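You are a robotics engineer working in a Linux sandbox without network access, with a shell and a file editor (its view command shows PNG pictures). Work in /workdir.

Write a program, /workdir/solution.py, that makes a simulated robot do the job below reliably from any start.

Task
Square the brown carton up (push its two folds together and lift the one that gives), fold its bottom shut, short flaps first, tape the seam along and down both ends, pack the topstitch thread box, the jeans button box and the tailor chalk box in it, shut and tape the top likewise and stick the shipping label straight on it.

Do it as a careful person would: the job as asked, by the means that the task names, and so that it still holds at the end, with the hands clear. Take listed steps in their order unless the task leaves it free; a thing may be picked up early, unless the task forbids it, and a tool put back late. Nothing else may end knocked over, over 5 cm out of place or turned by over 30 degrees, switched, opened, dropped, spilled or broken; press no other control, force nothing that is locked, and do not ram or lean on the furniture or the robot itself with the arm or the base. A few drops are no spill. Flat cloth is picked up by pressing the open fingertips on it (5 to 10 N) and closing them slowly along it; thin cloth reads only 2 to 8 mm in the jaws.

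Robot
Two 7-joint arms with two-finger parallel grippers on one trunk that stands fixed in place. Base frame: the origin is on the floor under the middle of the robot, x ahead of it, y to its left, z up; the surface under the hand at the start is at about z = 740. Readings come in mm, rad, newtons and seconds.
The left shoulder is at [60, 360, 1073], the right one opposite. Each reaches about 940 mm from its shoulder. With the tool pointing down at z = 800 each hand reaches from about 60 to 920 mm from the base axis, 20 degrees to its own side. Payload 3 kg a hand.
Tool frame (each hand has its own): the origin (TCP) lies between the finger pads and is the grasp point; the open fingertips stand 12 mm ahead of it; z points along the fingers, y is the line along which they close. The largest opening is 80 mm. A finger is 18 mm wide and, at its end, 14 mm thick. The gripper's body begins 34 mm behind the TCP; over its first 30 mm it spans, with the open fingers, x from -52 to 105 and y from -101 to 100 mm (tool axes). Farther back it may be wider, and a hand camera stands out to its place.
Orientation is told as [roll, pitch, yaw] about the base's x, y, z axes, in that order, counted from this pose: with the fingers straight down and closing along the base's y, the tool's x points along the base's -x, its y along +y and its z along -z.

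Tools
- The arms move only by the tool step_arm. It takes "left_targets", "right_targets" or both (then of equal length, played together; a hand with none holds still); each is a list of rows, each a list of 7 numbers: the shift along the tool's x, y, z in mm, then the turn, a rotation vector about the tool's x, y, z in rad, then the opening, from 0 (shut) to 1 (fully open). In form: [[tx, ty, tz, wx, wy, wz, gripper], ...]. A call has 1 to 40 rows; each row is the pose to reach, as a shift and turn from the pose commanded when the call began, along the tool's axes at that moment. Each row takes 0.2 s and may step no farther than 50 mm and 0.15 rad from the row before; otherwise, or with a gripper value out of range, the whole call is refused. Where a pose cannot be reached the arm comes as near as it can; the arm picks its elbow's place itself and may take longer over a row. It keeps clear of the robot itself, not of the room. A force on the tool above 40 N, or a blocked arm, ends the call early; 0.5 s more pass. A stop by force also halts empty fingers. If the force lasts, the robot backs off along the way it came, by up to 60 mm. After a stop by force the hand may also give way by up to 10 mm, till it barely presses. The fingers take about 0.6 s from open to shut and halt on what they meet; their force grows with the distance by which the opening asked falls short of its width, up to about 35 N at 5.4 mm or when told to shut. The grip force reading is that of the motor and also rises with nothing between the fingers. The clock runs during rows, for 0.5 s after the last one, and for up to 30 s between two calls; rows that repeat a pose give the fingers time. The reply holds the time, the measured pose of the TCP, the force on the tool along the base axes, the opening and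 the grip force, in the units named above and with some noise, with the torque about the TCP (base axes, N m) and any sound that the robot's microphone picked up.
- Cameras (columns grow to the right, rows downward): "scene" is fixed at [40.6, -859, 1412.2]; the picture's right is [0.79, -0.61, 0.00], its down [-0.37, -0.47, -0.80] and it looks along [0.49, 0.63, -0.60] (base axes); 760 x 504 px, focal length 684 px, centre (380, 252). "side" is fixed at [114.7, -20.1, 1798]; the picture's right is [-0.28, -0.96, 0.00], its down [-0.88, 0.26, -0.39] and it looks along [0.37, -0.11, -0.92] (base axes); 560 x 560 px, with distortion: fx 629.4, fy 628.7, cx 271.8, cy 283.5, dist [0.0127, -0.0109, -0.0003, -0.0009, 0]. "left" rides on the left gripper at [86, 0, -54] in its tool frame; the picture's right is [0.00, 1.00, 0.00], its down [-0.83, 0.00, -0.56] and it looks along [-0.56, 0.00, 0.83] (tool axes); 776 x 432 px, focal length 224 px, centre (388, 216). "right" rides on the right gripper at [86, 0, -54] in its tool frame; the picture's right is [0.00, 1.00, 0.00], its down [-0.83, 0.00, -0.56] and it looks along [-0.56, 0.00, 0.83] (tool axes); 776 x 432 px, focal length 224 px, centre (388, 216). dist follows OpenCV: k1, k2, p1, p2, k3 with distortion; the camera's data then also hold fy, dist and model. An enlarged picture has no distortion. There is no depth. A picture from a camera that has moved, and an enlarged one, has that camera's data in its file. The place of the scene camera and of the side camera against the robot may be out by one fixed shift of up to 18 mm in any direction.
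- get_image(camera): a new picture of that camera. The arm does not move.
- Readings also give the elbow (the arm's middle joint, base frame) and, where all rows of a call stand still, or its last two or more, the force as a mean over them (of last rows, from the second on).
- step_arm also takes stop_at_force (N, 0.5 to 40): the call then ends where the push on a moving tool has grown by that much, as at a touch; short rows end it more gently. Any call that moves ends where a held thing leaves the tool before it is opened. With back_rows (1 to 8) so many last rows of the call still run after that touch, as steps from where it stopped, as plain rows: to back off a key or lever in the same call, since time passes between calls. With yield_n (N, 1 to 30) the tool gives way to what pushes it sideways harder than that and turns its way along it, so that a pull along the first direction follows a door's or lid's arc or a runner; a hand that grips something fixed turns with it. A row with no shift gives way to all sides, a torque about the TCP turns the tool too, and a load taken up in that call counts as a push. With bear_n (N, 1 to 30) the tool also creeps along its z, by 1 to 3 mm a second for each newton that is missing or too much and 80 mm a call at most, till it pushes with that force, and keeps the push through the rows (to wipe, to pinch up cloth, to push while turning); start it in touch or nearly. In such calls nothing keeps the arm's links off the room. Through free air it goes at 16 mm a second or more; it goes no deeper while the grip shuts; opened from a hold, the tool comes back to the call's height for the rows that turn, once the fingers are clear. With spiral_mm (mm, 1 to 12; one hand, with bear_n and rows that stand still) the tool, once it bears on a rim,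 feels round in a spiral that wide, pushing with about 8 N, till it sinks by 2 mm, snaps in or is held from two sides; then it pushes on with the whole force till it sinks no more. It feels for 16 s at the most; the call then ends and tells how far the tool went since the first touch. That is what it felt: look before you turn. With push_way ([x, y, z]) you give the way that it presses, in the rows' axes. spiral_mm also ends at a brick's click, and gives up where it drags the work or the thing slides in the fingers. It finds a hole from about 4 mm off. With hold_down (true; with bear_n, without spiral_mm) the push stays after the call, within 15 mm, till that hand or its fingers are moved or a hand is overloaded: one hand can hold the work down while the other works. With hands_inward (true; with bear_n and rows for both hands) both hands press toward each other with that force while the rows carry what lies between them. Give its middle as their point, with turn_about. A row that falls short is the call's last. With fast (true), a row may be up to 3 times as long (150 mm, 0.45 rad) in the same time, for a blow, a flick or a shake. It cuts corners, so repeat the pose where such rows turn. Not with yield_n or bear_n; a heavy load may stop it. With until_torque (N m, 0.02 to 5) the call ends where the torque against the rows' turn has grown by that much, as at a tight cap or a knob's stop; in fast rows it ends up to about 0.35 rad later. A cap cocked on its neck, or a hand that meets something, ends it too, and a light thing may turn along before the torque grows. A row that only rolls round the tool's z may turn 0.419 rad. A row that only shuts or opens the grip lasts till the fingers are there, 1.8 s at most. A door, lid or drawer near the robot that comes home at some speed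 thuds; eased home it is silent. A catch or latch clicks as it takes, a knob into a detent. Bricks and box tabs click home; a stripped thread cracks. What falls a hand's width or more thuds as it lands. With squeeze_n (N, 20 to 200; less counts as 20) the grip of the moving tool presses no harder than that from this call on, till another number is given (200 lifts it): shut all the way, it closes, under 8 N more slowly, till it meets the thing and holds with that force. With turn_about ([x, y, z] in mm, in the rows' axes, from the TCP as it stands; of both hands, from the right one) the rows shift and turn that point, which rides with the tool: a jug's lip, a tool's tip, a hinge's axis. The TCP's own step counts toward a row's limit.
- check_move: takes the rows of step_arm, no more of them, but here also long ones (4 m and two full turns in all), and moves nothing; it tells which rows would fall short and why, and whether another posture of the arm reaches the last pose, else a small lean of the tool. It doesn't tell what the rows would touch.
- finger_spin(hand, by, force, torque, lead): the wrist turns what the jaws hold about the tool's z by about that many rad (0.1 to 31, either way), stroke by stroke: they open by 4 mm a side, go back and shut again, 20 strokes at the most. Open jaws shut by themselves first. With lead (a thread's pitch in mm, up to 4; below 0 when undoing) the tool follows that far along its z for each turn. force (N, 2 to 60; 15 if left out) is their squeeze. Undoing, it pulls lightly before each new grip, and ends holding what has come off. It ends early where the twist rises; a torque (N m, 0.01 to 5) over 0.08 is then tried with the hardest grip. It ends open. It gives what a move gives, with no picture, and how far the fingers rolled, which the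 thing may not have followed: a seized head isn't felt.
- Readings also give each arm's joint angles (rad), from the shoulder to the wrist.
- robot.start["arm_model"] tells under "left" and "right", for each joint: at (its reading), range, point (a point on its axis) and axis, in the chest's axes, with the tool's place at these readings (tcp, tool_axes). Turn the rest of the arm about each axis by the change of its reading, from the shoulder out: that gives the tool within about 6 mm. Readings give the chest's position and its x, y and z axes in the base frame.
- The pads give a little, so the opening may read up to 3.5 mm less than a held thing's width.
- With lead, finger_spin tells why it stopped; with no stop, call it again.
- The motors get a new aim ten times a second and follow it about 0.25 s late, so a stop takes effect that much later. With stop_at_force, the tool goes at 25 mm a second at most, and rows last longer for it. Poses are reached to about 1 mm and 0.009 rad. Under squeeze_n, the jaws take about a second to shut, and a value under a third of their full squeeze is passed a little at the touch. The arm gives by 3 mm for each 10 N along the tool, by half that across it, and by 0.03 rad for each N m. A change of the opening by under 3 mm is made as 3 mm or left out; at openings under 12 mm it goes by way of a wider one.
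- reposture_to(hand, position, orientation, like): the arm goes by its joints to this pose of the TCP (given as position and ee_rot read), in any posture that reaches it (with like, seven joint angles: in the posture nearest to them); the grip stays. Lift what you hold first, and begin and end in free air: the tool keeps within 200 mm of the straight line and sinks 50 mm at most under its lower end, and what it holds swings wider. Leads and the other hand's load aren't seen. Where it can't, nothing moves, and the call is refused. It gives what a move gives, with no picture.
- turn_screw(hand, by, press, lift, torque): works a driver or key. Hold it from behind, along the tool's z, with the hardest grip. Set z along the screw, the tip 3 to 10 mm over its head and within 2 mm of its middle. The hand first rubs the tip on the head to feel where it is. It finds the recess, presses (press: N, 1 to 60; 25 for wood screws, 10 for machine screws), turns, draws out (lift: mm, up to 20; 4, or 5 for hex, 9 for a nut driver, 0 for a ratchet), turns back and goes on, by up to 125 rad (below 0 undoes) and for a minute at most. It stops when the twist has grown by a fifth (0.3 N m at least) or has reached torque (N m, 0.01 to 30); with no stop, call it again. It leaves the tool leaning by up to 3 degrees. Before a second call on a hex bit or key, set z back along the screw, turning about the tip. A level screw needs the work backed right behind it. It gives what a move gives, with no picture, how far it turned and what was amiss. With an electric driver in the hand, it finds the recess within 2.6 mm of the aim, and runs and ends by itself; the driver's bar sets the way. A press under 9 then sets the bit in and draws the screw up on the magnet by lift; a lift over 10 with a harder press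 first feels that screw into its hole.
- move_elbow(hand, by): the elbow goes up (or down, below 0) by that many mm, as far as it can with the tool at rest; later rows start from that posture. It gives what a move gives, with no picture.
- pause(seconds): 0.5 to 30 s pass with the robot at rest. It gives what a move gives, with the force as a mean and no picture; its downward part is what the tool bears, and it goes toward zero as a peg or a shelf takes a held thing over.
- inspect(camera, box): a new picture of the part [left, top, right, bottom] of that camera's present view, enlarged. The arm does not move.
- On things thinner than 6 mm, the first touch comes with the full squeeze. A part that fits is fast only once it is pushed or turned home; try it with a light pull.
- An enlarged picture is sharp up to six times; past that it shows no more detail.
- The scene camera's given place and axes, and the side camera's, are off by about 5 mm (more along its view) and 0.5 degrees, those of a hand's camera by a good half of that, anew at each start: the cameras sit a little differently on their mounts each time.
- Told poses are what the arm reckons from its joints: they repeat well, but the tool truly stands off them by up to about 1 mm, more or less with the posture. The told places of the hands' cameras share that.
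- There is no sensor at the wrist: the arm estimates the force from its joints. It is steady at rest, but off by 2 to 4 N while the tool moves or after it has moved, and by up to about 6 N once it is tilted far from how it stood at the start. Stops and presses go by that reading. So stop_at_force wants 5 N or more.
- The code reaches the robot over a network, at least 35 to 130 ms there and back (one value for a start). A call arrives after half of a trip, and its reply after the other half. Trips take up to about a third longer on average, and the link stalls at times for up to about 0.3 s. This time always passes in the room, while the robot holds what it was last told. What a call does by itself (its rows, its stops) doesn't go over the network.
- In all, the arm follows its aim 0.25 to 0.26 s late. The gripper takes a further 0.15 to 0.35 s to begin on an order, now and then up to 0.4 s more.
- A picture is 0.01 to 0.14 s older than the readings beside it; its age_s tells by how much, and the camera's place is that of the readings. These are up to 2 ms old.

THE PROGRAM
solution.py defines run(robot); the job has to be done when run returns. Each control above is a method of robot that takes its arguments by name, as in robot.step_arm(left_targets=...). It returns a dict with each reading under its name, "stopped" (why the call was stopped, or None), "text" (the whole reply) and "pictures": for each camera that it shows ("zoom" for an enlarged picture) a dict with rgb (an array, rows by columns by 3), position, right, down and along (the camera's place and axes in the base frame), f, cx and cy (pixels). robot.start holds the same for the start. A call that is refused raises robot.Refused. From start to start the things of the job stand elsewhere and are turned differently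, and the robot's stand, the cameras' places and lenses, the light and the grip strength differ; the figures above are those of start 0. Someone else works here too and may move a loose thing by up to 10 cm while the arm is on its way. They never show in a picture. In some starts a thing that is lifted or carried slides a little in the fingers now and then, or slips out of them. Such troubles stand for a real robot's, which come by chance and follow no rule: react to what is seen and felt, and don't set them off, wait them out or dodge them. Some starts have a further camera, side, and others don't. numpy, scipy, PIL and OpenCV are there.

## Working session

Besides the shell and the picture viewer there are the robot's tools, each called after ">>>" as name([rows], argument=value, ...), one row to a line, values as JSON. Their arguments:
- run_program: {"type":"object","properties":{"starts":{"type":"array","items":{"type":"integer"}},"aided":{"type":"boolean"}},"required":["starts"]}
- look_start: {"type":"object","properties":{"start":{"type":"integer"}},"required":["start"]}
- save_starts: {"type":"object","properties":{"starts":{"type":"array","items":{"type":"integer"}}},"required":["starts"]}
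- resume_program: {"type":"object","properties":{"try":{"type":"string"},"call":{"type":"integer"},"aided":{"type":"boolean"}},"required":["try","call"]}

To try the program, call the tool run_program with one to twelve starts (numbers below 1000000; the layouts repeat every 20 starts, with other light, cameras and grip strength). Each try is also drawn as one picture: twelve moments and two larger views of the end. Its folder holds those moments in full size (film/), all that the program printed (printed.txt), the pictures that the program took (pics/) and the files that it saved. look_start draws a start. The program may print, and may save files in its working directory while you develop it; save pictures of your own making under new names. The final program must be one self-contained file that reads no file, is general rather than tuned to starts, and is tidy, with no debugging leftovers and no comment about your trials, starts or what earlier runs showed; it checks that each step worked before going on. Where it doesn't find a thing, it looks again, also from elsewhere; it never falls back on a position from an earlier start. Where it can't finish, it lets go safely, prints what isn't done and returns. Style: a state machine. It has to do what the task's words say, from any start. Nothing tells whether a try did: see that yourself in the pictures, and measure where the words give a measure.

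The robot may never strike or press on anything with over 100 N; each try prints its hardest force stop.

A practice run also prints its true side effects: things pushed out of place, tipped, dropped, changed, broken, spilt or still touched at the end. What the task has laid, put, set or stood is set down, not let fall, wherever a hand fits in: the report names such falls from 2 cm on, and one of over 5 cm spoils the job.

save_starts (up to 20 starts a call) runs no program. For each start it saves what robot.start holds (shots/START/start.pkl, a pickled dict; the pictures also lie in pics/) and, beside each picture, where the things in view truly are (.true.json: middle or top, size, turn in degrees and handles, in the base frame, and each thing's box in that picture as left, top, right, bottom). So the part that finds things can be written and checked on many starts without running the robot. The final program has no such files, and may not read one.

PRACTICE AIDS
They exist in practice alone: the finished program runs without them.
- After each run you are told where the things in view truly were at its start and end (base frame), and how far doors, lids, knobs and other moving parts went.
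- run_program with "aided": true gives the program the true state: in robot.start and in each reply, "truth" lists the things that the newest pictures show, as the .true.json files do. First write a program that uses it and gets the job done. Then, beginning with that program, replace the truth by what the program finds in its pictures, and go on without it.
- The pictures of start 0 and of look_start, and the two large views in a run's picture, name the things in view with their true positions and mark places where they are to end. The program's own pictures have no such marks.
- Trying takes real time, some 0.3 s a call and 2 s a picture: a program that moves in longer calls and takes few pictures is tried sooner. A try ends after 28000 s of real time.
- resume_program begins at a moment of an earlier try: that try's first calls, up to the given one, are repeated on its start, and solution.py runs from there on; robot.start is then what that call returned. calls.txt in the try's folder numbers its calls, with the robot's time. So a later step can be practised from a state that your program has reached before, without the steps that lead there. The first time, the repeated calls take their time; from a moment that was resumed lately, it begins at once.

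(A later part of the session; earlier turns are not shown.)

```bash
cd /workdir && cat src/d_paths.py src/z_dev.py
```

```text
# ---------------------------------------------------------------- paths, each in the frame of its thing
# The flat or lying carton: x across the folds, from the middle of the lower long wall; y toward the top flaps.
# The standing carton: x along the seam, from its middle.

ACROSS, ALONG = -90, 18                 # the seam's yaw for the short flaps; for the long flaps and the tape
CREASE_TIME = 4                         # seconds for which a crease is held bent, so that it sets
ROLLER, HANDLE_END = vec(139, -49, 29), vec(-151, -15.5, 29)    # in the frame of the tape gun
# The hand leans so that the end of the handle lies under the camera, which keeps the gun from sagging in the jaws.
GUN_GRIP = Pose(vec(-38, -15.5, 29), down(0) @ rot(Y, -17))
GUN_NOSE, GUN_SWING = 152, 281          # the nose's x; from there to the grip for turning the gun over


def flat_press(across):
    """Both hands on the flat carton, to each side of its middle on a line at this yaw."""
    return {hand: Pose(vec(75, 0, 24) + 95 * SIDE[hand] * (rot(Z, across) @ X),
                       down(across + 90 + 90 * SIDE[hand]) @ rot(Y, -10), 40) for hand in HANDS}


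def fold_stop(angle):
    """The left fingers as a stop at the left fold. The hand leans out of the way as the wall rises."""
    lean = np.interp(angle, (35, 70), (0, 30))
    R = rot(Y, -lean)
    return Pose(vec(-112, 0, 5 + 0.3 * lean) + R @ vec(-9, 0, 9), R @ down(0), 64)


def fold_arc(angle):
    """Where the right fold is, when the short walls stand at this angle."""
    return vec(110 + 150 * cos(angle), 0, 150 * sin(angle))


def fold_pusher(angle):
    """The right fingers at the right fold. They meet a flat carton high up, where a push has a lever to open it."""
    return Pose(fold_arc(angle) + vec(9, 0, np.interp(angle, (6, 25), (14, 9))), down(180), 64)


def lift_fold(touch, start, angles):
    """From a touch on the right fold at the start angle, squeezes the folds together and carries that fold up."""
    squeezes = np.interp(angles, (2, 2.8, 5.5, 7, 12, 25, 45), (0, 2, 17, 17, 14, 8, 4))
    return [{"left": fold_stop(angle),
             "right": Pose(touch + fold_pusher(angle).p - fold_pusher(start).p - squeeze * X)}
            for angle, squeeze in zip(angles, squeezes)]


def bend_over(corner, start, angles):
    """The right fingers on the upper corner, which is here at the start angle."""
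    return only("right", *(Pose(corner + fold_arc(angle) - fold_arc(start)) for angle in angles))


def tube_pinch(angle, slant):
    """The left fingers about the upper long flap at the bottom end of the lying carton."""
    return Pose(vec(WIDTH * cos(angle) - 30, -119, WIDTH * sin(angle) + 1), frame(rot(Z, -slant) @ Y, Z), 40)


def on_flap(hinge, out, angle, reach, tips, inner=False):
    """The TCP's place at which the fingertips, given from the TCP, lie on a flap that is folded inward by the angle."""
    along = Z * cos(angle) - out * sin(angle)
    normal = (Z * sin(angle) + out * cos(angle)) * (-1 if inner else 1)
    return hinge + along * (reach - np.mean(tips @ along)) + normal * (2 - min(tips @ normal))


def short_flap_way(stance, angle, up=0, back=0):
    """Both hands, each with its inner finger on a short flap."""
    way = {}
    for hand in HANDS:
        out = -SIDE[hand] * X
        R = rot(Y, -SIDE[hand] * np.interp(angle, (110, 160), (30, 8))) @ down(90)
        tips = np.array([R @ vec(0, -SIDE[hand] * y, 12) for y in (40, 54)])
        reach = np.interp(angle, (0, 90, 135), (55, 48, 36))
        p = on_flap(out * 112 + Z * (stance.middle + SHORT_HINGE), out, angle, reach, tips)
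        way[hand] = Pose(p + up * Z + back * out, R, 80)
    return way


def long_flap_way(stance, angle, up=0, back=0, inner=False):
    """Both hands, each with both fingers on the outer or the inner face of a long flap."""
    way = {}
    for hand in HANDS:
        out = SIDE[hand] * Y
        R = rot(X, -SIDE[hand] * (25 if inner else 32)) @ down(-90 * SIDE[hand])
        tips = np.array([R @ vec(x, 0, 12) for x in (-9, 9)])
        reach = 58 if inner else np.interp(angle, (0, 90), (55, 48))
        p = on_flap(out * WIDTH / 2 + Z * (stance.middle + LONG_HINGE), out, angle, reach, tips, inner)
        way[hand] = Pose(p + up * Z + back * out, R, 80)
    return way


def corner_way(stance, up=0, back=0):
    """Both hands with their open fingers astride opposite corners of the shut end."""
    return {hand: Pose(SIDE[hand] * (vec(LENGTH / 2, WIDTH / 2, 0) + (back - 25) * unit(X + Y)) + (stance.top - 10 + up) * Z,
                       down(135 + 90 * SIDE[hand]) @ rot(Y, -10), 80) for hand in HANDS}


def gun_raised(side, angle):
    """The right fingers on the end of the gun's handle, which is raised about the nose. `side` is 1 if overturned."""
    return Pose(vec(GUN_NOSE - GUN_SWING * cos(angle), 17 * side, GUN_SWING * sin(angle)),
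                rot(Y, (5 - angle) / 2) @ down(90 - 90 * side))


def gun_frame(stance, x, h, lean, y=0):
    """The gun with its roller at x and at h over the top. The handle leans toward the near end by `lean`."""
    R = rot(Y, -lean) @ np.column_stack([-Z, X, -Y])
    return Pose(vec(x, y, stance.top + h) - R @ ROLLER, R)


def gun_way(stance, stop):
    p, R, _ = gun_frame(stance, *stop)
    return {"right": Pose(p + R @ GUN_GRIP.p, R @ GUN_GRIP.R)}


# The roller's x, its height over the top and the gun's lean, from the far wall to the cut at the near wall.
TAPE_APPROACH = ((-30, 50, 0, -190), (115, 50, 10, -60), (134, 25, 10), (134, -46, 10))
TAPE_FAR_END = ((120, -46, 10), (116, -6, 10))
TAPE_FAR_CORNER = ((123, 6, 10), (123, 17, 10), (116, 19, 8), (107, 17, 5), (104, 11.5, 3), (60, 11.5, -10))
TAPE_TOP = ((0, 11.5, 0), (-40, 11.5, 10), (-90, 11.5, 20), (-110, 10.5, 20))
TAPE_NEAR_CORNER = ((-125, 12, 35), (-134, 6, 48), (-134, -12, 48))
TAPE_NEAR_END = ((-123, -12, 48), (-122, -44, 48))
TAPE_CUT = ((-124, -42, 36), (-165, -45, 30))
TAPE_RETREAT = ((-170, -15, 24, -30), (-145, 15, 12, -170))
TAPE_POSTURE = (-0.1, 0.5, -0.5, 1.7, 0.9, 2.2, 0.6)    # the elbow out, which turns the shoulder away from the handle


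def flap_press(stance, h):
    """The left fingers on both long flaps, near the end that is taped last."""
    return Pose(vec(-70, 0, stance.top + 12 + h), down(0), 64 if h > 0 else 48)


def edge_hold(stance, h, out=0):
    """The left fingers on the left edge of the top, clear of the gun."""
    R = rot(X, -35) @ down(-90)
    return Pose(vec(10, 66 + out, stance.top + 5 + h) - 12 * R[:, 2], R, 56)


def clamp_way(middle, yaw, roll, half):
    """Both hands with their fingertips `half` to each side of a point, rolled with the carton about its cross axis."""
    way = {}
    for hand in HANDS:
        out = SIDE[hand] * (rot(Z, yaw) @ Y)
        R = rot(out, SIDE[hand] * roll) @ frame(-out, np.cross(out, Z)) @ rot(Y, 12 * cos(roll))
        way[hand] = Pose(middle + out * (half + 9 * abs(R[:, 0] @ out)) - 12 * R[:, 2], R, 80)
    return way


CLAMP = 73.25
CLAMP_POSTURES = {"left": (1.0, 0.5, -0.1, 2.1, 2.66, 0.8, -2.85), "right": (-0.2, 0.46, 0, 2.2, 0.8, 1.3, -2.7)}
Quarter = namedtuple("Quarter", "start end yaws roll")
QUARTERS = (Quarter(vec(-50, 0, 149), vec(19, -29, 163), (0, -15), 0),
            Quarter(vec(-61, -7.5, 163), vec(36, -41, 113), (-15, -23), 90))


def quarter_turn(quarter):
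    """Lifts the clamped carton a little and rolls it forward onto its next side."""
    ways = []
    for part in np.linspace(0, 1, 7):
        middle = quarter.start + part * (quarter.end - quarter.start)
        middle[2] = 14 + quarter.start[2] * cos(90 * part) + quarter.end[2] * sin(90 * part)
        ways.append(clamp_way(middle, np.interp(part, (0, 1), quarter.yaws), quarter.roll + 90 * part, CLAMP))
    return ways


def good_grip(name, offset=0, turn=0):
    """The left fingers about the top of a box, across its width, with the camera tipped up."""
    _, width, height = GOODS[name].size
    return Pose(vec(offset, 0, height + 1), down(turn) @ rot(Y, 15), width + 12)


def label_hold(pitch):
    """Tool axes with the fingers pointing forward and down, one over the other."""
    return frame(vec(cos(pitch), 0, -sin(pitch)), Z) @ rot(Y, 15)


LABEL_POSTURE = (0.03, 0.54, 0.72, 2.31, -1.76, 1.1, 0.69)
LABEL_MIDDLE = vec(25, 34, UPRIGHT.top)
LABEL_LAYING = [Pose(LABEL_MIDDLE + (x, 0, h), label_hold(46)) for x, h in ((-1, 140), (-1, 93), (-19, 72), (-34, 48), (-39, 30))]
LABEL_RETREAT = [Pose(LABEL_MIDDLE + (x, 0, h), label_hold(46)) for x, h in ((-54, 34), (-74, 45))]


# ---------------------------------------------------------------- room on the table

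Block = namedtuple("Block", "place length width height slope", defaults=(0,))


def blocks_of(name, place):
    """The room that a thing takes."""
    if name in GOODS:
        return [Block(place, *GOODS[name].size)]
    if name == "label":
        return [Block(place.moved(22), 120, 120, FEEDER_HEIGHT + 2), Block(place, *LABEL_SIZE, FEEDER_HEIGHT + 2)]
    if name == "gun":
        return [Block(place.moved(-86, -15), 130, 24, 46), Block(place.moved(30, 10), 116, 108, 60),
                Block(place.moved(110, -32, -35), 100, 36, 57)]
    return [Block(place.moved(150), 300, 430, 270, 60)] if name == "leaflet" else []


def carton_block(place, flaps, stance):
    length, width = (size + 8 + 2 * FLAP * max(0, -sin(min(angles))) for size, angles in zip((LENGTH, WIDTH), flaps))
    return Block(place, length, width, stance.top + FLAP * cos(np.clip(np.min(flaps), 0, 90)))


def clearance(points, blocks):
    """About how far the nearest of the points is from the blocks."""
    least = 100.0
    for block in blocks:
        x, y, h = block.place.local(points).T
        gaps = np.maximum(np.maximum(abs(x) - block.length / 2, abs(y) - block.width / 2), h - block.height)
        if block.slope:
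            gaps = np.maximum(gaps, h * cos(block.slope) - (x + block.length / 2) * sin(block.slope))
        least = min(least, gaps.min())
    return least


def hand_points(pose):
    """Points on the fingers, body, camera and wrist of a hand."""
    half = (80 if pose.opening is None else pose.opening) / 2
    fingers = grid((-9, 9), (half, half + 14), (12, -5)), grid((-9, 9), [half + 26], [-25])
    parts = [*fingers, *(finger * (1, -1, 1) for finger in fingers), grid((-18, 18), span(-101, 101, 26), (-34, -110)),
             grid([-52], (-17, 17), (-47, -83)), grid((50, 78, 96, 113), (-18, 18), (-44, -88))]
    for x, y, radius, z in ((0, 0, 46, -115), (0, 0, 48, -180), (0, 0, 50, -245), (-44, 44, 26, -132)):
        parts.append(np.insert(circle(x, y, radius, 8), 2, z, 1))
    return np.vstack(parts) @ pose.R.T + pose.p


def swept(ways):
    return np.vstack([hand_points(pose) for way in ways for pose in way.values()])


def footprint(x0, x1, y0, y1):
    return grid(span(x0, x1, 25), span(y0, y1, 25), [0])


FLAT_FOOTPRINT = footprint(-112, 262, -128, 128)
CARTON_FOOTPRINT = footprint(-115, 115, -80, 80)
GUN_ROOM = np.vstack([footprint(-155, 155, -65, 65), hand_points(GUN_GRIP)])


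def passing_height(points, blocks):
    """How far points on the table have to be lifted to pass over the blocks."""
    return next((h for h in (45, 100, 150, 200) if clearance(points + h * Z, blocks) > 5), 250)


def squaring_room():
    ways = [{"left": fold_stop(a), "right": fold_pusher(a)} for a in (2, 12, 55, 84)]
    ways += only("left", shifted(fold_stop(2), -14 * X), shifted(fold_stop(84), vec(-25, 0, 30)))
    leaning_wall = np.vstack([grid([-110 - h], span(-128, 128, 32), [h]) for h in (35, 55, 75, 106)])
    return np.vstack([swept(ways + only("right", shifted(fold_pusher(2), 9 * X))), FLAT_FOOTPRINT, leaning_wall])


def taping_room(stance):
    stops = (*TAPE_APPROACH, TAPE_NEAR_CORNER[1], TAPE_CUT[-1])
    outline_of_gun = np.vstack([np.insert(circle(34, 10.5, 56, 12), 2, 29, 1), HANDLE_END])
    points = [swept([gun_way(stance, stop) for stop in stops])]
    points += [outline_of_gun @ R.T + p for p, R, _ in (gun_frame(stance, *stop) for stop in stops)]
    points += [np.insert(circle(0, 0, radius, 36), 2, 0, 1) for radius in (100, 140)]
    if stance == BOTTOM_UP:
        ways = [clamp_way(q.start, q.yaws[0], q.roll, 100) for q in QUARTERS] + quarter_turn(QUARTERS[0])[1:4]
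        ways += [clamp_way(q.end, q.yaws[1], q.roll + 90, 100) for q in QUARTERS]
        points += [swept(ways), footprint(-130, 100, -130, 40)]
    return np.vstack(points)


def wrist_room(pose):
    """How far a wrist is from the axis of the right shoulder."""
    return norm((pose.p - 210 * pose.R[:, 2])[:2] - (60, -360))


def reach_left(hand, pose):
    """By how much an arm could stretch farther than it does at this pose."""
    way = (pose.p - 210 * pose.R[:, 2] - (60, 360 * SIDE[hand], 1073)) @ pose.R
    return 719 - np.hypot(norm(way[:2]) - 88, way[2])


def suits_arms(place, stance):
    """Whether the arms reach a carton here, the left wrist can turn it over or label it, and the gun passes the shoulder."""
    ways = placed([gun_way(stance, stop) for stop in TAPE_APPROACH] + only("left", flap_press(stance, 110)), place)
    gun = gun_frame(stance, *TAPE_NEAR_CORNER[1])
    if stance == BOTTOM_UP:
        clamp = placed([clamp_way(QUARTERS[0].start, 0, 0, CLAMP)], place)[0]["left"]
        wrist_is_free = heading("left", clamp.p - 210 * clamp.R[:, 2]) > place.yaw - 72
    else:
        wrist_is_free = wrist_room(at(place, LABEL_RETREAT[-1])) > 212
    return (min(reach_left(hand, pose) for way in ways for hand, pose in way.items()) > 18 and wrist_is_free
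            and wrist_room(placed([gun_way(stance, TAPE_NEAR_CORNER[1])], place)[0]["right"]) > 275
            and norm(place.world(gun.p + gun.R @ HANDLE_END)[:2] - (90, -325)) > 98)


def roomiest(places, points, blocks, cost):
    """The place with enough room about the points, or the most, at the least cost; and the room there."""
    rooms = [min(clearance(place.world(points), blocks), 22) for place in places]
    best = int(np.argmax([room - cost(place) for room, place in zip(rooms, places)]))
    return places[best], rooms[best]


# ================================================================ dev wrapper
import pickle, time, traceback, re
LAST = {}; INHAND = {}; REPL = []
np.set_printoptions(precision=1, suppress=True, linewidth=170)
class TRD(dict):
    def __missing__(self, k):
        if self: raise KeyError(k)
        return {"now": None}
TR = TRD(); LOG = []; NCALL = [0]
def r1(v): return np.round(np.array(v, float), 1).tolist()
_call = Arms.call
def call(self, control, **a):
    NCALL[0] += 1
    r = _call(self, control, **a)
    REPL.append(dict(n=NCALL[0], control=control, state=JOB and JOB[0].state, **{k: v for k, v in r.items() if k not in ("pictures", "truth")}))
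    if "truth" in r:
        self.truth = {t["name"].replace("brown carton ", ""): t for t in r["truth"]}
        for n, t in self.truth.items():
            if "centre" not in t: continue
            mine = JOB and (any(l.name.split()[-1] in n for l in JOB[0].held.values()) or n == "brown carton" or "inside" in n or any(g in n for g in JOB[0].packed))
            if "moves" not in t and not mine and not (n == "shipping label" and JOB[0].state == "label") and n in LAST and norm(np.subtract(t["centre"], LAST[n])) > 6: print("   [%d] MOVED" % NCALL[0], n, LAST[n], t["centre"], t.get("yaw"), t.get("tilt"))
            LAST[n] = t["centre"]
        for l in (JOB[0].held.values() if JOB else ()):
            for n in list(LAST):
                if l.name.split()[-1] in n and (l.name not in GOODS or l.name == n): del LAST[n]
        TR.update(self.truth)
        for h in HANDS:
            l = JOB and JOB[0].held.get(h); n = l and {"gun": "red tape gun", "carton": "brown carton"}.get(l.name, l.name)
            if not l: INHAND.pop(h, None)
            elif n in self.truth and h + "_position" in r and n != "brown carton" and h + "_position" in r:
                p, R, _ = self.pose(h); t = self.truth[n]; q = (np.array([t["centre"]] + t.get("handles", [])[:1]) - p) @ R
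                first, last = INHAND.setdefault(h, [q, q])
                if q.shape == first.shape and norm(q - last).max() > 5: INHAND[h][1] = q; print("   [%d] SLID" % NCALL[0], l.name, np.rint(q - first).astype(int).tolist(), "w", r1(self.width(h)))
    ex = [l[:110] for l in r["text"].split("\n") if l and not l.startswith(("left_", "right_", "chest", "clock", "stops so", "left joints", "right joints")) and "as much as was asked" not in l]
    if ex and control in ("step_arm", "reposture_to", "pause"):
        if all(re.fullmatch(r"heard: (rip|snap|, )*", l) for l in ex): print(" <%s>" % "".join(w[0] for w in re.findall("rip|snap", ex[0])), end="")
        else: print("   [%d]" % NCALL[0], ex)
    if control == "step_arm" and ex and ("reach" in r["text"] or r["stopped"]) and "as much" not in r["text"]:
        print("      ", *[(r1(r[h + "_position"]), r1(r[h + "_ft_force"]), np.round(r[h + "_joint angles"], 2).tolist()) for h in HANDS])
    return r
Arms.call = call
_view = Cameras.view
def view(self, hand, points=None):
    v = _view(self, hand, points)
    LOG.append(dict(n=NCALL[0], hand=hand, state=JOB[0].state, cam={k: x for k, x in v.picture.items() if k != "rgb"}, png=cv2.imencode(".png", v.picture["rgb"])[1],
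                    opening=self.arms.width(hand), mount=self.mounts[hand], truth=dict(TR), seen=list(getattr(self.arms, "truth", {})), stance=tuple(JOB[0].stance),
                    guess=JOB[0].carton_place and tuple(JOB[0].carton_place), things={k: tuple(p) for k, p in JOB[0].things.items()}, table=JOB[0].table and tuple(JOB[0].table)))
    return v
Cameras.view = view
JOB = []
class Stop(Exception): pass
def true_things(T):
    P = lambda n, dy=0: Place(*T[n]["centre"][:2], T[n]["yaw"] + dy) if n in T else None
    return dict(gun=P("red tape gun"), label=P("shipping label", 90), flat=P("brown carton"), **{n: P(n) for n in GOODS})
def true_carton(T, stance, guess):
    e = "bottom" if stance[0] > 100 else "top"
    F = {n: T[f"{n} {e} flap"] for n in ("front", "back", "left", "right")}; P = {n: np.array(f["pivot"], float) for n, f in F.items()}
    c = (P["front"] + P["back"]) / 2; d = P["right"] - P["left"]; place = Place(c[0], c[1], np.degrees(np.arctan2(d[1], d[0]))).facing(-36)
    L = {n: place.local(p) for n, p in P.items()}
    s = sorted(("left", "right"), key=lambda n: L[n][0]); l = sorted(("front", "back"), key=lambda n: L[n][1])
    return Carton(place, (L[l[1]][0] - L[l[0]][0]) / 154, [F[n]["now"] for n in s], [F[n]["now"] for n in l], 1), L[l[0]][2]
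def diff(a, b, per=360): return r1([a.x - b.x, a.y - b.y, wrap(a.yaw - b.yaw, per)]) if a and b else None
class Dev(Job):
    state = ""
    def note(self, *w):
        t = " ".join(str(np.rint(x).astype(int).tolist()).replace(" ", "") if isinstance(x, (np.ndarray, float)) else str(x) for x in w)
        NOTES.append("[%d] %s" % (NCALL[0], t))
        if VERBOSE or w[0] in SHOW: print("  ", t)
    def flaps(self):
        e = "bottom" if self.stance[0] > 100 else "top"
        return [TR.get(f"{n} {e} flap", {}).get("now") for n in ("left", "right", "front", "back")], TR.get("right wall", {}).get("now")
    def see_lying(self):
        f = Job.see_lying(self); t = true_things(TR)["flat"] if TR else None
        e = diff(f.place, t) + [r1(f.angle - TR.get("right wall", {"now": 2})["now"])] if t else [0]
        print(" lying", np.rint([*f.place, f.angle]).astype(int).tolist(), *(["s%.2f" % f.score, "err", e] if max(map(abs, e)) > 2.5 or f.score < 0.62 else []), end=" "); return f
    def see_carton(self):
        f = Job.see_carton(self)
        try: t, h = true_carton(TR, self.stance, self.carton_place); e = diff(f.place, t.place, 180) + [float(max(abs(np.r_[f.short, f.long] - np.r_[t.short, t.long])[2 * (min(t.long) > 35):]))]
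        except KeyError: e = [0]
        if VERBOSE or max(map(abs, e[:3])) > 2.5 or e[-1] > 6 or f.score < 0.58: print("   carton", r1(f.place), np.rint([f.skew, *f.short, *f.long]).astype(int).tolist(), "s%.2f" % f.score, "err", r1(e))
        return f
    def close_look(self, name, *a):
        p = Job.close_look(self, name, *a); e = diff(p.place, true_things(TR)[name], 180 if name in GOODS else 360) or [0]
        if VERBOSE or max(map(abs, e)) > 3 or (name == "gun" and self.gun_home and not p.place.near(self.gun_park, 10, 5) and not p.place.near(self.gun_home, 10, 5)): print("   close", name, r1(p.place), p.extras, "err", e)
        return p
    def take(self, hand, name, *a, **k):
        Job.take(self, hand, name, *a, **k)
        if name == "gun" and not self.gun_home: print(" grip", r1(self.arms.reply["right_gripper_force"]), end=" ")
    def choose_work_place(self):
        Job.choose_work_place(self); print("   work place", r1(self.work_place))
    def drag_flat(self, a, b):
        print("   drag to", r1(b)); Job.drag_flat(self, a, b)
def wrap_state(name):
    def f(self):
        print("[%d]%s" % (NCALL[0], "" if name == self.state else " " + name), end=""); self.state = name
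        SNAP[NCALL[0]] = (name, {k: v for k, v in self.__dict__.items() if k not in ("arms", "cameras", "last_look", "survey", "views")}, self.cameras.mounts, dict(self.arms.aim))
        SNAP[NCALL[0]] = plain(SNAP[NCALL[0]])
        if name in STOP: raise Stop()
        try: nxt = getattr(Job, name)(self)
        except Setback:
            FAILS.append(name)
            Image.fromarray(self.arms.call("get_image", camera="scene")["pictures"]["scene"]["rgb"]).save("fail%d.png" % len(FAILS))
            if len(FAILS) > MAXFAIL: traceback.print_exc(limit=-3); raise Stop()
            raise
        if name == "survey":
            print("   table", r1(self.table), "leaflet", self.things.get("leaflet") and r1(self.things["leaflet"]), )
            print("   err", np.abs([diff(self.things[n], p, 180 if n in GOODS else 360) or [0] * 3 for n, p in true_things(TR).items()]).max(0))
        return nxt
    setattr(Dev, name, f)
def plain(x):
    if isinstance(x, Place): return "Place(%r,%r,%r)" % tuple(map(float, x))
    if isinstance(x, Stance): return "Stance(%r,%r)" % tuple(x)
    if isinstance(x, Load): return "Load(%s,%s,%s)" % tuple(map(plain, x))
    if isinstance(x, Pose): return "Pose(%s,%s,%s)" % tuple(map(plain, x))
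    if isinstance(x, np.ndarray): return "np.array(%r)" % x.tolist()
    if isinstance(x, set): return "set(%r)" % list(x)
    if isinstance(x, dict): return "{%s}" % ",".join("%r:%s" % (k, plain(v)) for k, v in x.items())
    if isinstance(x, (list, tuple)): return ("[%s]" if isinstance(x, list) else "(%s,)") % ",".join(map(plain, x))
    return repr(x.item() if isinstance(x, np.generic) else x)
from PIL import Image
SNAP = {}; FAILS = []; NOTES = []; SHOW = ("tape", "label", "packed")
for _n in STATES: wrap_state(_n)
def run(robot):
    if RESUME: robot.start["pictures"] = {h: robot.get_image(camera=h)["pictures"][h] for h in HANDS}
    job = Dev(robot); JOB.append(job)
    if RESUME:
        _, NCALL[0], (name, d, job.cameras.mounts, aim), ASTRAY = min(RESUME, key=lambda r: abs(r[0] - robot.start["clock"]))
        job.__dict__.update(d); job.survey = lambda: name; NCALL[0] += 2; job.astray |= set(ASTRAY)
        for h in HANDS: job.arms.aim[h] = job.arms.aim[h]._replace(opening=aim[h].opening)
    try: experiment(job) if 'experiment' in globals() else job.run()
    except Stop: print("stopped")
    except Exception: traceback.print_exc(limit=-4, file=__import__("sys").stdout)
    print("END t=%.0f calls=%d fails=%s" % (job.arms.reply["clock"], NCALL[0], FAILS))
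    open("notes.txt", "w").write("\n".join(NOTES) + "\n"); pickle.dump(LOG, open("views.pkl", "wb")); pickle.dump(SNAP, open("snap.pkl", "wb")); pickle.dump(REPL, open("replies.pkl", "wb"))
```

```bash
cd /workdir && cat src/b_vision.py
```

```text
# ---------------------------------------------------------------- pictures

class View:
    """A picture of a hand camera. `mount` corrects the camera's told place: shift, then turn, in its own axes."""

    def __init__(self, picture, mount, opening=80):
        self.picture, self.gap = picture, opening / 220 - 0.04
        self.centre = vec(picture["cx"], picture["cy"]) - 0.5
        self.rgb = cv2.GaussianBlur(picture["rgb"].astype(np.float32) + 8, (0, 0), 0.7)
        self.set_mount(mount)

    def set_mount(self, mount):
        told = np.column_stack([self.picture[k] for k in ("right", "down", "along")])
        self.eye = self.picture["position"] + told @ mount[:3]
        self.axes = told @ Rotation.from_rotvec(np.radians(mount[3:])).as_matrix()

    def project(self, points):
        c = (points - self.eye) @ self.axes
        return c[..., :2] / np.maximum(c[..., 2:], 1) * self.picture["f"] + self.centre

    def scale(self, points):
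        """Pixels for each mm."""
        return self.picture["f"] / np.maximum((points - self.eye) @ self.axes[:, 2], 1)

    def shows(self, points):
        """Which points lie in the picture and clear of the camera's own fingers."""
        pixels = self.project(points)
        right, below = np.moveaxis((pixels - self.centre) / self.picture["f"], -1, 0)
        clear = (below < 0.26) | ((abs(right) < self.gap) & (below < 0.8))
        return (pixels > 3).all(-1) & (pixels < np.subtract(self.rgb.shape[1::-1], 4)).all(-1) & clear

    def sample(self, pixels):
        """Colours at an array of pixels."""
        flat = pixels.reshape(len(pixels), -1, 2).astype(np.float32)
        values = cv2.remap(self.rgb, flat[..., 0], flat[..., 1], cv2.INTER_LINEAR, borderMode=cv2.BORDER_REPLICATE)
        return values.reshape(*pixels.shape[:-1], 3)


class Plan:
    """A view redrawn as seen from straight above, true to scale at one height. Rows run along x."""

    def __init__(self, view, xs, ys, h, step):
        self.xs, self.ys, self.step = np.arange(*xs, step), np.arange(*ys, step), step
        points = grid(self.xs, self.ys, [TABLE_Z + h]).reshape(len(self.xs), len(self.ys), 3)
        self.log, self.valid = np.log(view.sample(view.project(points))), view.shows(points)
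        self.chroma = -np.diff(self.log, axis=-1)

    def like(self, colour, spread):
        return np.exp(-0.5 * (norm(self.chroma - colour) / spread) ** 2)

    def white(self):
        return self.like((0.01, 0.03), 0.14)

    def above_surroundings(self, values, radius, amount):
        """From 0 to 1: whether the values lie below or above those around them."""
        values = values.astype(np.float32)
        return 0.5 + 0.5 * np.tanh((values - cv2.GaussianBlur(values, (0, 0), radius / self.step)) / amount)

    def sharp_edges(self):
        """From 0 to 1. The soft edges of shadows count for little."""
        slopes = np.stack(np.gradient(np.dstack([self.log, 2 * self.chroma]), axis=(0, 1)), -1)
        size = norm(norm(slopes)).astype(np.float32)
        size = np.maximum(0, size - cv2.medianBlur(size, 5))
        return cv2.GaussianBlur(cv2.dilate(size ** 2 / (size ** 2 + 0.03 ** 2), np.ones((2, 2))), (0, 0), 0.7)

    def match(self, layers, yaws):
        """The place at which a pattern fits best, and its score.

        A layer is a map from 0 to 1 and the points of the pattern at which it should be high; the worst layer counts.
        """
        layers = [(np.where(self.valid, values, 0.3).astype(np.float32), points) for values, points in layers]
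        half = int(max(norm(points).max() for _, points in layers) / self.step) + 2
        best = (0.0, Place(0, 0, 0))
        for yaw in yaws:
            scores = []
            for values, points in layers:
                cells = np.rint(points @ rot(Z, yaw)[:2, :2].T / self.step).astype(int) + half
                kernel = np.zeros((2 * half + 1,) * 2, np.float32)
                np.add.at(kernel, tuple(cells.T), 1 / len(cells))
                scores.append(cv2.filter2D(values, -1, kernel, borderType=cv2.BORDER_CONSTANT))
            score = 0.8 * np.min(scores, 0) + 0.2 * np.mean(scores, 0)
            i, j = np.unravel_index(score.argmax(), score.shape)
            if score[i, j] > best[0]:
                best = (float(score[i, j]), Place(self.xs[i], self.ys[j], yaw))
        return best


def patch(x0, x1, y0, y1):
    return grid(span(x0, x1, 2.5), span(y0, y1, 2.5))


def outline(length, width):
    x, y = length / 2, width / 2
    return np.vstack([patch(-x, x, -y, -y), patch(-x, x, y, y), patch(-x, -x, -y, y), patch(x, x, -y, y)])


def circle(x, y, radius, count=24):
    angles = np.arange(count) * 360 / count
    return np.column_stack([x + radius * cos(angles), y + radius * sin(angles)])


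# ---------------------------------------------------------------- fitting wire models

Shape = namedtuple("Shape", "edges faces")      # edges: pairs of points; faces: parallelograms that hide what is behind
Fit = namedtuple("Fit", "place extras score matches")
Sighting = namedtuple("Sighting", "hand name fit")


def loop(corners):
    corners = np.asarray(corners, float)
    return list(np.stack([corners, np.roll(corners, -1, 0)], 1))


def rectangle(x0, x1, y0, y1, h):
    return np.array([(x0, y0, h), (x1, y0, h), (x1, y1, h), (x0, y1, h)], float)


def ring(x, y, radius, h):
    return loop([(*point, h) for point in circle(x, y, radius)])


def unhidden(points, eye, faces):
    """Which points can be seen from the eye past the faces."""
    free = np.ones(len(points), bool)
    rays = points - eye
    for corner, a, _, b in faces:
        sides = np.array([a - corner, b - corner])
        normal = np.cross(*sides)
        part = (corner - eye) @ normal / (rays @ normal + 1e-9)
        inside = (eye + part[:, None] * rays - corner) @ np.linalg.pinv(sides)
        free &= ~((part > 0) & ((1 - part) * norm(rays) > 4) & (inside > 0.005).all(1) & (inside < 0.995).all(1))
    return free


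class Wire:
    """Points along the edges of a model that one view can see. Its values are x, y, yaw and the model's extras."""

    def __init__(self, view, model, values):
        self.view, self.model = view, model
        shape, place = model(*values[3:]), Place(*values[:3])
        eye = place.local(view.eye)
        counts = [max(1, int(norm(b - a) / min(5, norm(eye) / 70))) for a, b in shape.edges]
        self.edge = np.repeat(np.arange(len(counts)), counts)
        self.part = np.concatenate([(np.arange(n) + 0.5) / n for n in counts])[:, None]
        points = self.local(values)[0]
        seen = view.shows(place.world(points)) & unhidden(points, eye, shape.faces)
        self.edge, self.part, self.share = self.edge[seen], self.part[seen], seen.mean()

    def local(self, values):
        a, b = np.array(self.model(*values[3:]).edges)[self.edge].transpose(1, 0, 2)
        return a + self.part * (b - a), unit(b - a)

    def pixels(self, values):
        return self.view.project(Place(*values[:3]).world(self.local(values)[0]))

    def probe(self, values, offsets):
        """Looks across the edges. Gives pixels, normals, pixels per mm and the strength of an edge at each offset."""
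        points, ways = self.local(values)
        place = Place(*values[:3])
        pixels = self.view.project(place.world(points))
        along = unit(self.view.project(place.world(points + ways)) - pixels + 1e-9)
        normals = along[:, ::-1] * (1, -1)
        scale = self.view.scale(place.world(points))
        shift = offsets[None, :, None] * (scale[:, None] * normals)[:, None]
        before, after = (sum(self.view.sample(pixels[:, None] + shift + (k * along + s * normals)[:, None])
                             for k in (-2, 0, 2)) for s in (-1, 1))
        steep = norm(after - before) + norm(np.diff(after - before, axis=-1))
        peaks = steep >= cv2.dilate(steep, np.ones((1, 2 * int(4 / scale.mean()) + 3), np.uint8))
        peaks[:, [0, -1]] = False
        ratio = np.log(after / before)
        size = norm(ratio) + 2 * norm(np.diff(ratio, axis=-1))
        return pixels, normals, scale, peaks * size ** 2 / (size ** 2 + 0.12 ** 2)


def fit(views, model, guess, spread, blurs=(4, 2.5, 1.5, 1, 0.7)):
    """Draws a wire model onto the edges in some views. `spread` tells how far each value may be from the guess."""
    guess, spread = np.array(guess, float), np.array(spread, float)
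    values = guess.copy()
    for blur in blurs:
        wires = [wire for wire in (Wire(view, model, values) for view in views) if len(wire.edge) > 10]
        if not wires:
            return Fit(Place(*guess[:3]), guess[3:], 0.0, None)
        offsets = span(-3 * blur, 3 * blur, 0.25)
        pixels, normals, scale, strength = map(np.concatenate, zip(*(wire.probe(values, offsets) for wire in wires)))
        moved = [np.concatenate([wire.pixels(values + 0.1 * e) for wire in wires]) for e in np.eye(len(values))]
        slopes = (((np.array(moved) - pixels) * normals).sum(-1) * 10 / scale).T
        change = np.zeros(len(values))
        for _ in range(6):
            pull = strength * np.exp(-0.5 * ((offsets - (slopes @ change)[:, None]) / blur) ** 2)
            total = pull.sum(1)
            aims, weights = pull @ offsets / (total + 1e-9), total / (total + 0.3)
            weighted = slopes.T * weights / (4 * blur ** 2)
            change = np.linalg.solve(weighted @ slopes + np.diag(spread ** -2),
                                     weighted @ aims + (guess - values) / spread ** 2)
        values += change
    score = np.mean((strength * (abs(offsets - (slopes @ change)[:, None]) < 1.6)).max(1)) * min(1, len(pixels) / 30)
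    matches = (wires[0], pixels + (aims * scale)[:, None] * normals, normals * (weights / scale)[:, None])
    return Fit(Place(*values[:3]), values[3:], float(score), matches)


class EdgeMaps:
    """For some views: how well an edge in each of twelve directions is borne out near each pixel."""

    def __init__(self, views):
        self.views, self.maps = views, []
        for view in views:
            log = np.log(view.rgb)
            channels = np.dstack([log, 1.5 * np.diff(log, axis=-1)])
            maps = []
            for angle in range(0, 180, 15):
                along, across = (grid(*[np.arange(-5, 6)] * 2)[:, ::-1] @ rot(Z, angle)[:2, :2]).T
                kernel = (across * np.exp(-0.5 * (along / 2.2) ** 2 - 0.5 * (across / 0.9) ** 2)).reshape(11, 11)
                maps.append(norm(cv2.filter2D(channels, -1, 2 * kernel / abs(kernel).sum())))
            size = np.array(maps)
            strength = size ** 2 / (size ** 2 + 0.12 ** 2) * (size / (size.max(0) + 1e-6)) ** 4
            self.maps.append(np.array([cv2.GaussianBlur(cv2.dilate(each, np.ones((3, 3))), (0, 0), 1.2)
                                       for each in strength]) - 0.3)

    def evidence(self, model, values, shifts=np.zeros((1, 3))):
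        """How much speaks for a model with these values, at each of some shifts."""
        place, total = Place(*values[:3]), 0
        for view, maps in zip(self.views, self.maps):
            points, ways = (each[::2] for each in Wire(view, model, values).local(values))
            right, below = (view.project(place.world(points + ways)) - view.project(place.world(points))).T
            direction = np.rint(np.degrees(np.arctan2(below, right)) / 15).astype(int) % 12
            u, v = np.rint(view.project(place.world(points) + shifts[:, None])).astype(int).T
            total += maps[direction[:, None], v.clip(0, maps.shape[1] - 1), u.clip(0, maps.shape[2] - 1)].sum(0)
        return total

    def locate(self, model, guess, extras, reach, turn):
        """The evidence for the best place about the guess, and the values there."""
        shifts = grid(span(-reach, reach, 5), span(-reach, reach, 5), [0])
        options = []
        for yaw in guess.yaw + span(-turn, turn, 3):
            evidence = self.evidence(model, vec(guess.x, guess.y, yaw, *extras), shifts)
            options.append((evidence.max(), (*(shifts[evidence.argmax(), :2] + guess[:2]), yaw, *extras)))
        return max(options)

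    def settle(self, model, values, spread, ranges):
        """Fits the model, after trying each of its last values over the whole of its range."""
        values = np.array(values)
        for _ in range(2):
            for index, trials in enumerate(ranges, len(values) - len(ranges)):
                options = np.repeat([values], len(trials) + 1, 0)
                options[1:, index] = trials
                values = max(options, key=lambda each: self.evidence(model, each)[0] - 0.03 * abs(each - values).sum())
            found = fit(self.views, model, values, spread, (4, 2.5, 1.5, 1.2))
            values = vec(*found.place, *found.extras)
        return self.evidence(model, values)[0], found

    def seek(self, model, guess, shapes, spread, ranges):
        """The best fit of a hinged model, near the guess or else farther off. `shapes` are likely sets of its extras."""
        for reach, turn in ((25, 9), (130, 39)):
            starts = sorted((self.locate(model, guess, extras, reach, turn) for extras in shapes), reverse=True)
            _, found = max((self.settle(model, values, spread, ranges) for _, values in starts[:2]), key=lambda s: s[0])
            if found.score > 0.62:
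                break
        return found if found.score > 0.5 else None


def pads_model(rise):
    """The outline of the pads of the open fingers, in the tool's frame."""
    half = np.array([(9.1, 42, 10.3), (9.1, 49.2, 10.3), (9.1, 49.2, -3.8), (-9.7, 48.9, -3.8), (-9.7, 42, -3.8)])
    return Shape([edge for s in (-1, 1) for edge in loop(half * (1, s, 1) + rise * Z)[:-1]], [])


def find_pads(picture, p, R):
    """The camera's own open fingers. The picture is told in the frame of the tool, which is at p with the axes R."""
    axes = {key: picture[key] @ R for key in ("right", "down", "along")}
    view = View({**picture, **axes, "position": (picture["position"] - p) @ R + TABLE_Z * Z}, np.zeros(6), 1000)
    return best_of(fit([view], pads_model, (x, 0, 0, z), (4, 4, 0.5, 4), (3, 2, 1.2, 0.7, 0.4))
                   for x, z in product((-2, 2), (-4, 0, 4)))


def agreeing(sightings):
    """Of the sightings of one thing, those that bear one another out best."""
    groups = [[other for other in sightings if other.fit.place.facing(one.fit.place.yaw).near(one.fit.place, 20, 8)]
              for one in sightings]
    return max(groups, key=lambda group: sum(each.fit.score ** 2 * each.fit.matches[0].share for each in group))


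def calibrate(sightings, pads):
    """The cameras' mounts with which the pads are where they belong and each thing is at one place; and the places."""
    places = {name: found.place for _, name, found in sightings}
    names = list(places)

    def misses(found, mount, values):
        wire, pixels, normals = found.matches
        wire.view.set_mount(mount)
        return ((wire.pixels(values) - pixels) * normals).sum(1)

    def errors(values):
        mounts = dict(zip(HANDS, values[:12].reshape(2, 6)))
        parts = [values[:12] / np.tile((1, 1, 1, 0.12, 0.12, 0.12), 2)]
        parts += [misses(found, mounts[hand], np.zeros(4)) for hand, found in pads.items() if found.score > 0.85]
        for hand, name, found in sightings:
            x, y, yaw = values[12:].reshape(-1, 3)[names.index(name)]
            parts.append(0.5 * misses(found, mounts[hand], (x, y, wrap(yaw, 180, found.place.yaw))))
        return np.concatenate(parts)

    start = np.concatenate([np.zeros(12)] + [places[name] for name in names])
    values = least_squares(errors, start, loss="soft_l1", max_nfev=25).x
    return dict(zip(HANDS, values[:12].reshape(2, 6))), dict(zip(names, map(Place._make, values[12:].reshape(-1, 3))))


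# ---------------------------------------------------------------- the things of the job

Lying = namedtuple("Lying", "place angle score")
Carton = namedtuple("Carton", "place skew short long score")    # flap angles, inward: at -x and +x, at -y and +y


def good_model(name, h):
    length, width, height = GOODS[name].size
    top = rectangle(-length / 2, length / 2, -width / 2, width / 2, h + height)
    paper = rectangle(5.7 - length / 2, length / 2 - 5.7, 5.7 - width / 2, width / 2 - 5.7, h + height)
    return lambda: Shape(loop(top) + loop(paper), [])


def label_model():
    """The label on its feeder; x points from the free edge of the label over the feeder."""
    x, y = np.divide(LABEL_SIZE, 2)
    return Shape(loop(rectangle(-x - 1, x - 1, -y, y, FEEDER_HEIGHT)), [])


def gun_model():
    """The tape gun on its side; x points from the handle to the roller."""
    top, bottom = rectangle(-150.5, -23.5, -26.5, -6, 43), rectangle(-150.5, -23.5, -26.5, -6, 13)
    rings = ring(36.8, 9.3, 37.7, 53.3) + ring(36.8, 9.3, 54, 52.5) + ring(139.5, -49, 12, 55)
    sides = [np.array([a, b, b - 30 * Z, a - 30 * Z]) for a, b in loop(top)]
    return Shape(rings + loop(top) + loop(bottom)[::2], [top] + sides)


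def overturned_gun_model():
    """The tape gun with its side plate up. It rests on the hub of the roll and the end of the handle."""
    plate = np.array([(-38, 30, 55), (-38, -25, 55), (66, -25, 55), (146, 46, 55), (138, 55, 55), (96, 44, 55)], float)
    edges = loop(plate) + loop(rectangle(-150.5, -44, 8, 28, 42)) + ring(35, -9, 52, 52)[14:23] + ring(35, -9, 35, 52)[14:23]
    return Shape(list(np.array(edges) @ (np.eye(3) + 0.065 * np.outer(X, Z))), [])


def flat_model():
    """The flat carton about the middle of its lower long wall; x points across the folds, to the long upper panel."""
    edges = []
    for s in (-1, 1):
        edges += [((-107, s * 123, 7), (36, s * 123, 12)), ((42, s * 127, 12), (257, s * 127, 12))]
        edges += [((x, s * 52, h), (x, s * 123, h)) for x, h in ((-107, 7), (36, 12), (42, 12), (257, 12))]
    edges += [((x, -46, h), (x, 46, h)) for x, h in ((-110, 7), (260, 12))]
    return Shape(list(np.array(edges, float)), [])


def tube_model(angle):
    """The lying carton with its short walls at this angle, in the frame of the flat one."""
    rise = WIDTH * vec(cos(angle), 0, sin(angle))
    folds = np.array([-LENGTH / 2 * X, LENGTH / 2 * X, LENGTH / 2 * X + rise, rise - LENGTH / 2 * X]) + 2 * Z
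    edges, faces = [], []
    for (a, b), hinge in zip(loop(folds), (LONG_HINGE, SHORT_HINGE) * 2):
        end, inset = (hinge + FLAP) * Y, 4 * unit(b - a)
        faces.append(np.array([a - end, b - end, b + end, a + end]))
        edges += [(a - 123 * Y, a + 123 * Y)] + [(a + inset + s * end, b - inset + s * end) for s in (-1, 1)]
    return Shape(edges, faces)


def carton_model(stance):
    """The standing carton. Its extras are the skew of its short walls and the angles of the upper flaps."""
    def model(skew, *angles):
        shear = np.eye(3) + np.outer(X, Y) * sin(skew)
        edges, faces = [], []
        for out, angle in zip((-X, X, -Y, Y), angles):
            depth, breadth, hinge = (LENGTH, WIDTH, SHORT_HINGE) if out[0] else (WIDTH, LENGTH, LONG_HINGE)
            side, middle, top = shear @ np.cross(Z, out), shear @ out * depth / 2, Z * (stance.middle + hinge)
            a, b = (middle + 1.5 * out + side * s * (breadth / 2 + 1.5) for s in (-1, 1))
            c, d = (middle + top + side * s * (breadth / 2 - 4) for s in (-1, 1))
            flap = FLAP * (Z * cos(angle) - out * sin(angle))
            faces += [np.array([a, b, b + top, a + top]), np.array([c, d, d + flap, c + flap])]
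            edges += [(a + 2 * Z, b + 2 * Z), (a + 2 * Z, a + Z * (stance.middle + SHORT_HINGE)), *loop(faces[-1])]
        return Shape(edges, faces)
    return model


def sealed_model(stance):
    """The carton with its upper end taped. Its extra is the skew of its short walls."""
    def model(skew):
        top = rectangle(-LENGTH / 2 - 1.5, LENGTH / 2 + 1.5, -WIDTH / 2 - 1.5, WIDTH / 2 + 1.5, stance.top)
        top[:, 0] += top[:, 1] * sin(skew)
        foot = top * (1, 1, 0) + 2 * Z
        tape = rectangle(-LENGTH / 2, LENGTH / 2, -TAPE_WIDTH / 2, TAPE_WIDTH / 2, stance.top)
        walls = [np.array([*upper, *lower[::-1]]) for upper, lower in zip(loop(top), loop(foot))]
        return Shape(loop(top) + loop(foot) + list(zip(top, foot)) + loop(tape)[::2], [top] + walls)
    return model


def find_lying(views, guess):
    """The place of the lying carton and the angle of its short walls, or None."""
    middle = guess.moved(75)
    flat = best_of(find_flat(view, around(middle, 330)[0], around(middle, 100)[1]) for view in views)
    flat = flat and fit(views, flat_model, flat.place, (5, 5, 3))
    if flat and flat.score > 0.62:
        return Lying(flat.place.facing(-90, 360), 2, flat.score)
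    tube = EdgeMaps(views).seek(tube_model, guess, [[a] for a in span(5, 110, 7)], (8, 8, 4, 5), [span(2, 130, 2)])
    return tube and Lying(tube.place.facing(-90, 360), max(2, tube.extras[0]), tube.score)


def find_carton(views, guess, stance):
    shapes = [(0, short, short, long, long) for short, long in ((0, 0), (0, -40), (95, 0), (95, -40), (95, 52))]
    found = EdgeMaps(views).seek(carton_model(stance), guess, shapes, (8, 8, 4, 3, 6, 6, 6, 6),
                                 [span(-30, 110, 5)] * 2 + [span(-70, 90, 5)] * 2)
    if found is None:
        return None
    place = found.place.facing(-36)
    order = 1 if abs(place.yaw - found.place.yaw) < 90 else -1
    return Carton(place, found.extras[0], found.extras[1:3][::order], found.extras[3:][::order], found.score)


def find_sealed(views, guess, stance):
    """The carton, if tape holds its upper end shut."""
    found = EdgeMaps(views).seek(sealed_model(stance), guess, [[0]], (8, 8, 4, 3), [])
    if found and max(tape_share(view, found.place, seam_points(stance)) for view in views) > 0.25:
        return Carton(found.place.facing(guess.yaw), found.extras[0], (90, 90), (90, 90), found.score)
    return None


def seam_points(stance):
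    return grid(span(-100, 100, 8), (-12, 12), [stance.top])


def tail_points(stance, end):
    return grid([end * (LENGTH / 2 + 1.5)], (-8, 8), stance.top - span(12, 40, 4))


def tape_share(view, place, points):
    """The share of these points on the carton that is more orange than the card to the sides of the tape."""
    def orange(where):
        return -np.diff(np.log(view.sample(view.project(place.world(where))))) @ (1, 0.25)

    card = [np.median(orange(points * (1, 0, 1) + across * Y)) for across in (-45, 45)]
    return np.mean(orange(points) > max(card) + 0.085)


def refine(view, model, score, place, least):
    if score < least:
        return None
    found = fit([view], model, place, (10, 10, 6))
    return found if found.score > 0.4 else None


def best_of(fits):
    return max(filter(None, fits), key=lambda found: found.score, default=None)


def find_good(view, name, xs, ys, h=0):
    """A box that stands on something at the height h, which is also given as the fit's extras."""
    (length, width, height), tint = GOODS[name]
    plan = Plan(view, xs, ys, h + height, 2)
    shade = np.clip((plan.chroma @ unit(tint) - max(0, PALE @ unit(tint))) / norm(tint), 0, 1)
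    hue = np.exp(-0.5 * (norm(unit(plan.chroma - PALE) - unit(tint)) / 0.36) ** 2)
    layers = [(plan.white(), outline(length - 19, width - 19)), (shade * hue, outline(length - 5, width - 5))]
    found = refine(view, good_model(name, h), *plan.match(layers, range(0, 180, 5)), 0.45)
    return found and found._replace(extras=h)


def find_label(view, xs, ys):
    plan = Plan(view, xs, ys, FEEDER_HEIGHT, 2.5)
    length, width = LABEL_SIZE
    bright = plan.above_surroundings(plan.log[..., 1], 30, 0.3)
    rim = np.vstack([patch(-20, 75, -52, -45), patch(-20, 75, 45, 52), patch(64, 75, -45, 45)])
    layers = [(plan.white() * bright, outline(length - 9, width - 9)), (1 - bright, rim),
              (plan.like((-0.05, -0.1), 0.2), rim)]
    return refine(view, label_model, *plan.match(layers, range(-90, 91, 5)), 0.45)


def find_stuck_label(view, place):
    """The label on the top of the carton that stands at this place."""
    plan = Plan(view, *around(place, 170), UPRIGHT.top, 2)
    length, width = LABEL_SIZE
    layers = [(plan.white(), outline(length - 8, width - 8)), (1 - plan.white(), outline(length + 10, width + 10))]
    top = Shape(loop(rectangle(-length / 2, length / 2, -width / 2, width / 2, UPRIGHT.top + 1)), [])
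    return refine(view, lambda: top, *plan.match(layers, place.yaw + span(-45, 45, 3)), 0.45)


def find_gun(view, xs, ys):
    """The tape gun. The fit's extras tell whether it lies overturned."""
    plan = Plan(view, xs, ys, 50, 3)
    red = np.clip((plan.chroma @ (1, -0.6) - 0.35) / 0.3, 0, 1)
    orange = np.clip((plan.chroma @ (0.5, 1) - 0.55) / 0.3, 0, 1) * (1 - red)
    roll = 0.6 * (1 - red) + 0.4 * orange       # glare may take the colour out of the tape
    upright = [(red, circle(36, 9.5, 28)), (roll, circle(36, 9.5, 46)), (red, patch(-135, -35, -19, -12))]
    upside_down = [(red, circle(35, -9, 28)[16:21]), (roll, circle(35, -9, 44)[15:22]), (red, patch(-135, -55, 14, 22)),
                   (1 - red - orange, patch(-25, 60, -15, 22))]
    matches = [plan.match(layers, range(0, 360, 4)) for layers in (upright, upside_down)]
    overturned = matches[0][0] < min(0.6, matches[1][0])
    score, place = matches[overturned]
    model, hub = (overturned_gun_model, vec(35, -9)) if overturned else (gun_model, vec(36, 9.5))
    found = best_of(refine(view, model, score, place.moved(*hub, turn).moved(*-hub), 0.55) for turn in span(-10, 10, 5))
    return found and found._replace(extras=overturned)


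def find_flat(view, xs, ys):
    """The flat carton, by its outline and the slots between its flaps. It may reach out of the range of y."""
    plan = Plan(view, xs, np.add(ys, (-250, 250)), 10, 3)
    edges = plan.sharp_edges()
    slots = np.vstack([patch(-36, -36, 56, 120), patch(-36, -36, -120, -56)])
    score, place = plan.match([(edges, outline(366, 251)), (edges, slots)], range(0, 360, 2))
    return refine(view, flat_model, score, place.moved(-75), 0.5)


def find_leaflet(view, xs, ys):
    """The middle of the foot of the instruction card that stands at the back of the table, or None."""
    plan = Plan(view, xs, ys, 5, 4)
    white = plan.white() * plan.above_surroundings(plan.log[..., 1], 40, 0.2)
    ends = np.vstack([patch(2, 8, -245, -225), patch(2, 8, 225, 245)])
    layers = [(white, patch(4, 9, -205, 205)), (1 - white, patch(-14, -6, -205, 205)), (1 - white, ends)]
    score, place = plan.match(layers, range(-24, 25, 2))
    return place if score > 0.5 else None


def straight_edges(view, xs, ys, axis):
    """Steps along this axis, and how strong an edge runs right across a part of the table's plane at each."""
    plan = Plan(view, xs, ys, 0, 3)
    steps = plan.valid * norm(np.gradient(cv2.GaussianBlur(plan.log, (0, 0), 1), axis=axis))
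    return (plan.xs, plan.ys)[axis], np.percentile(steps, 35, axis=1 - axis)


def find_table(view):
    """The near right corner of the table, or None. The near edge counts for less, since the floor has lines of its own."""
    ys, side = straight_edges(view, (460, 660), (-1050, -560), 1)
    right = ys[side.argmax()] + 8.0
    strip = (right + 15, right + 250)
    xs, near = straight_edges(view, (180, 520), strip, 0)
    _, far = straight_edges(view, (180 + TABLE_DEPTH, 520 + TABLE_DEPTH), strip, 0)
    both = np.minimum(near, 0.1) + far
    return Place(float(xs[both.argmax()]), right, 0) if min(side.max(), both.max()) > 0.11 else None
```

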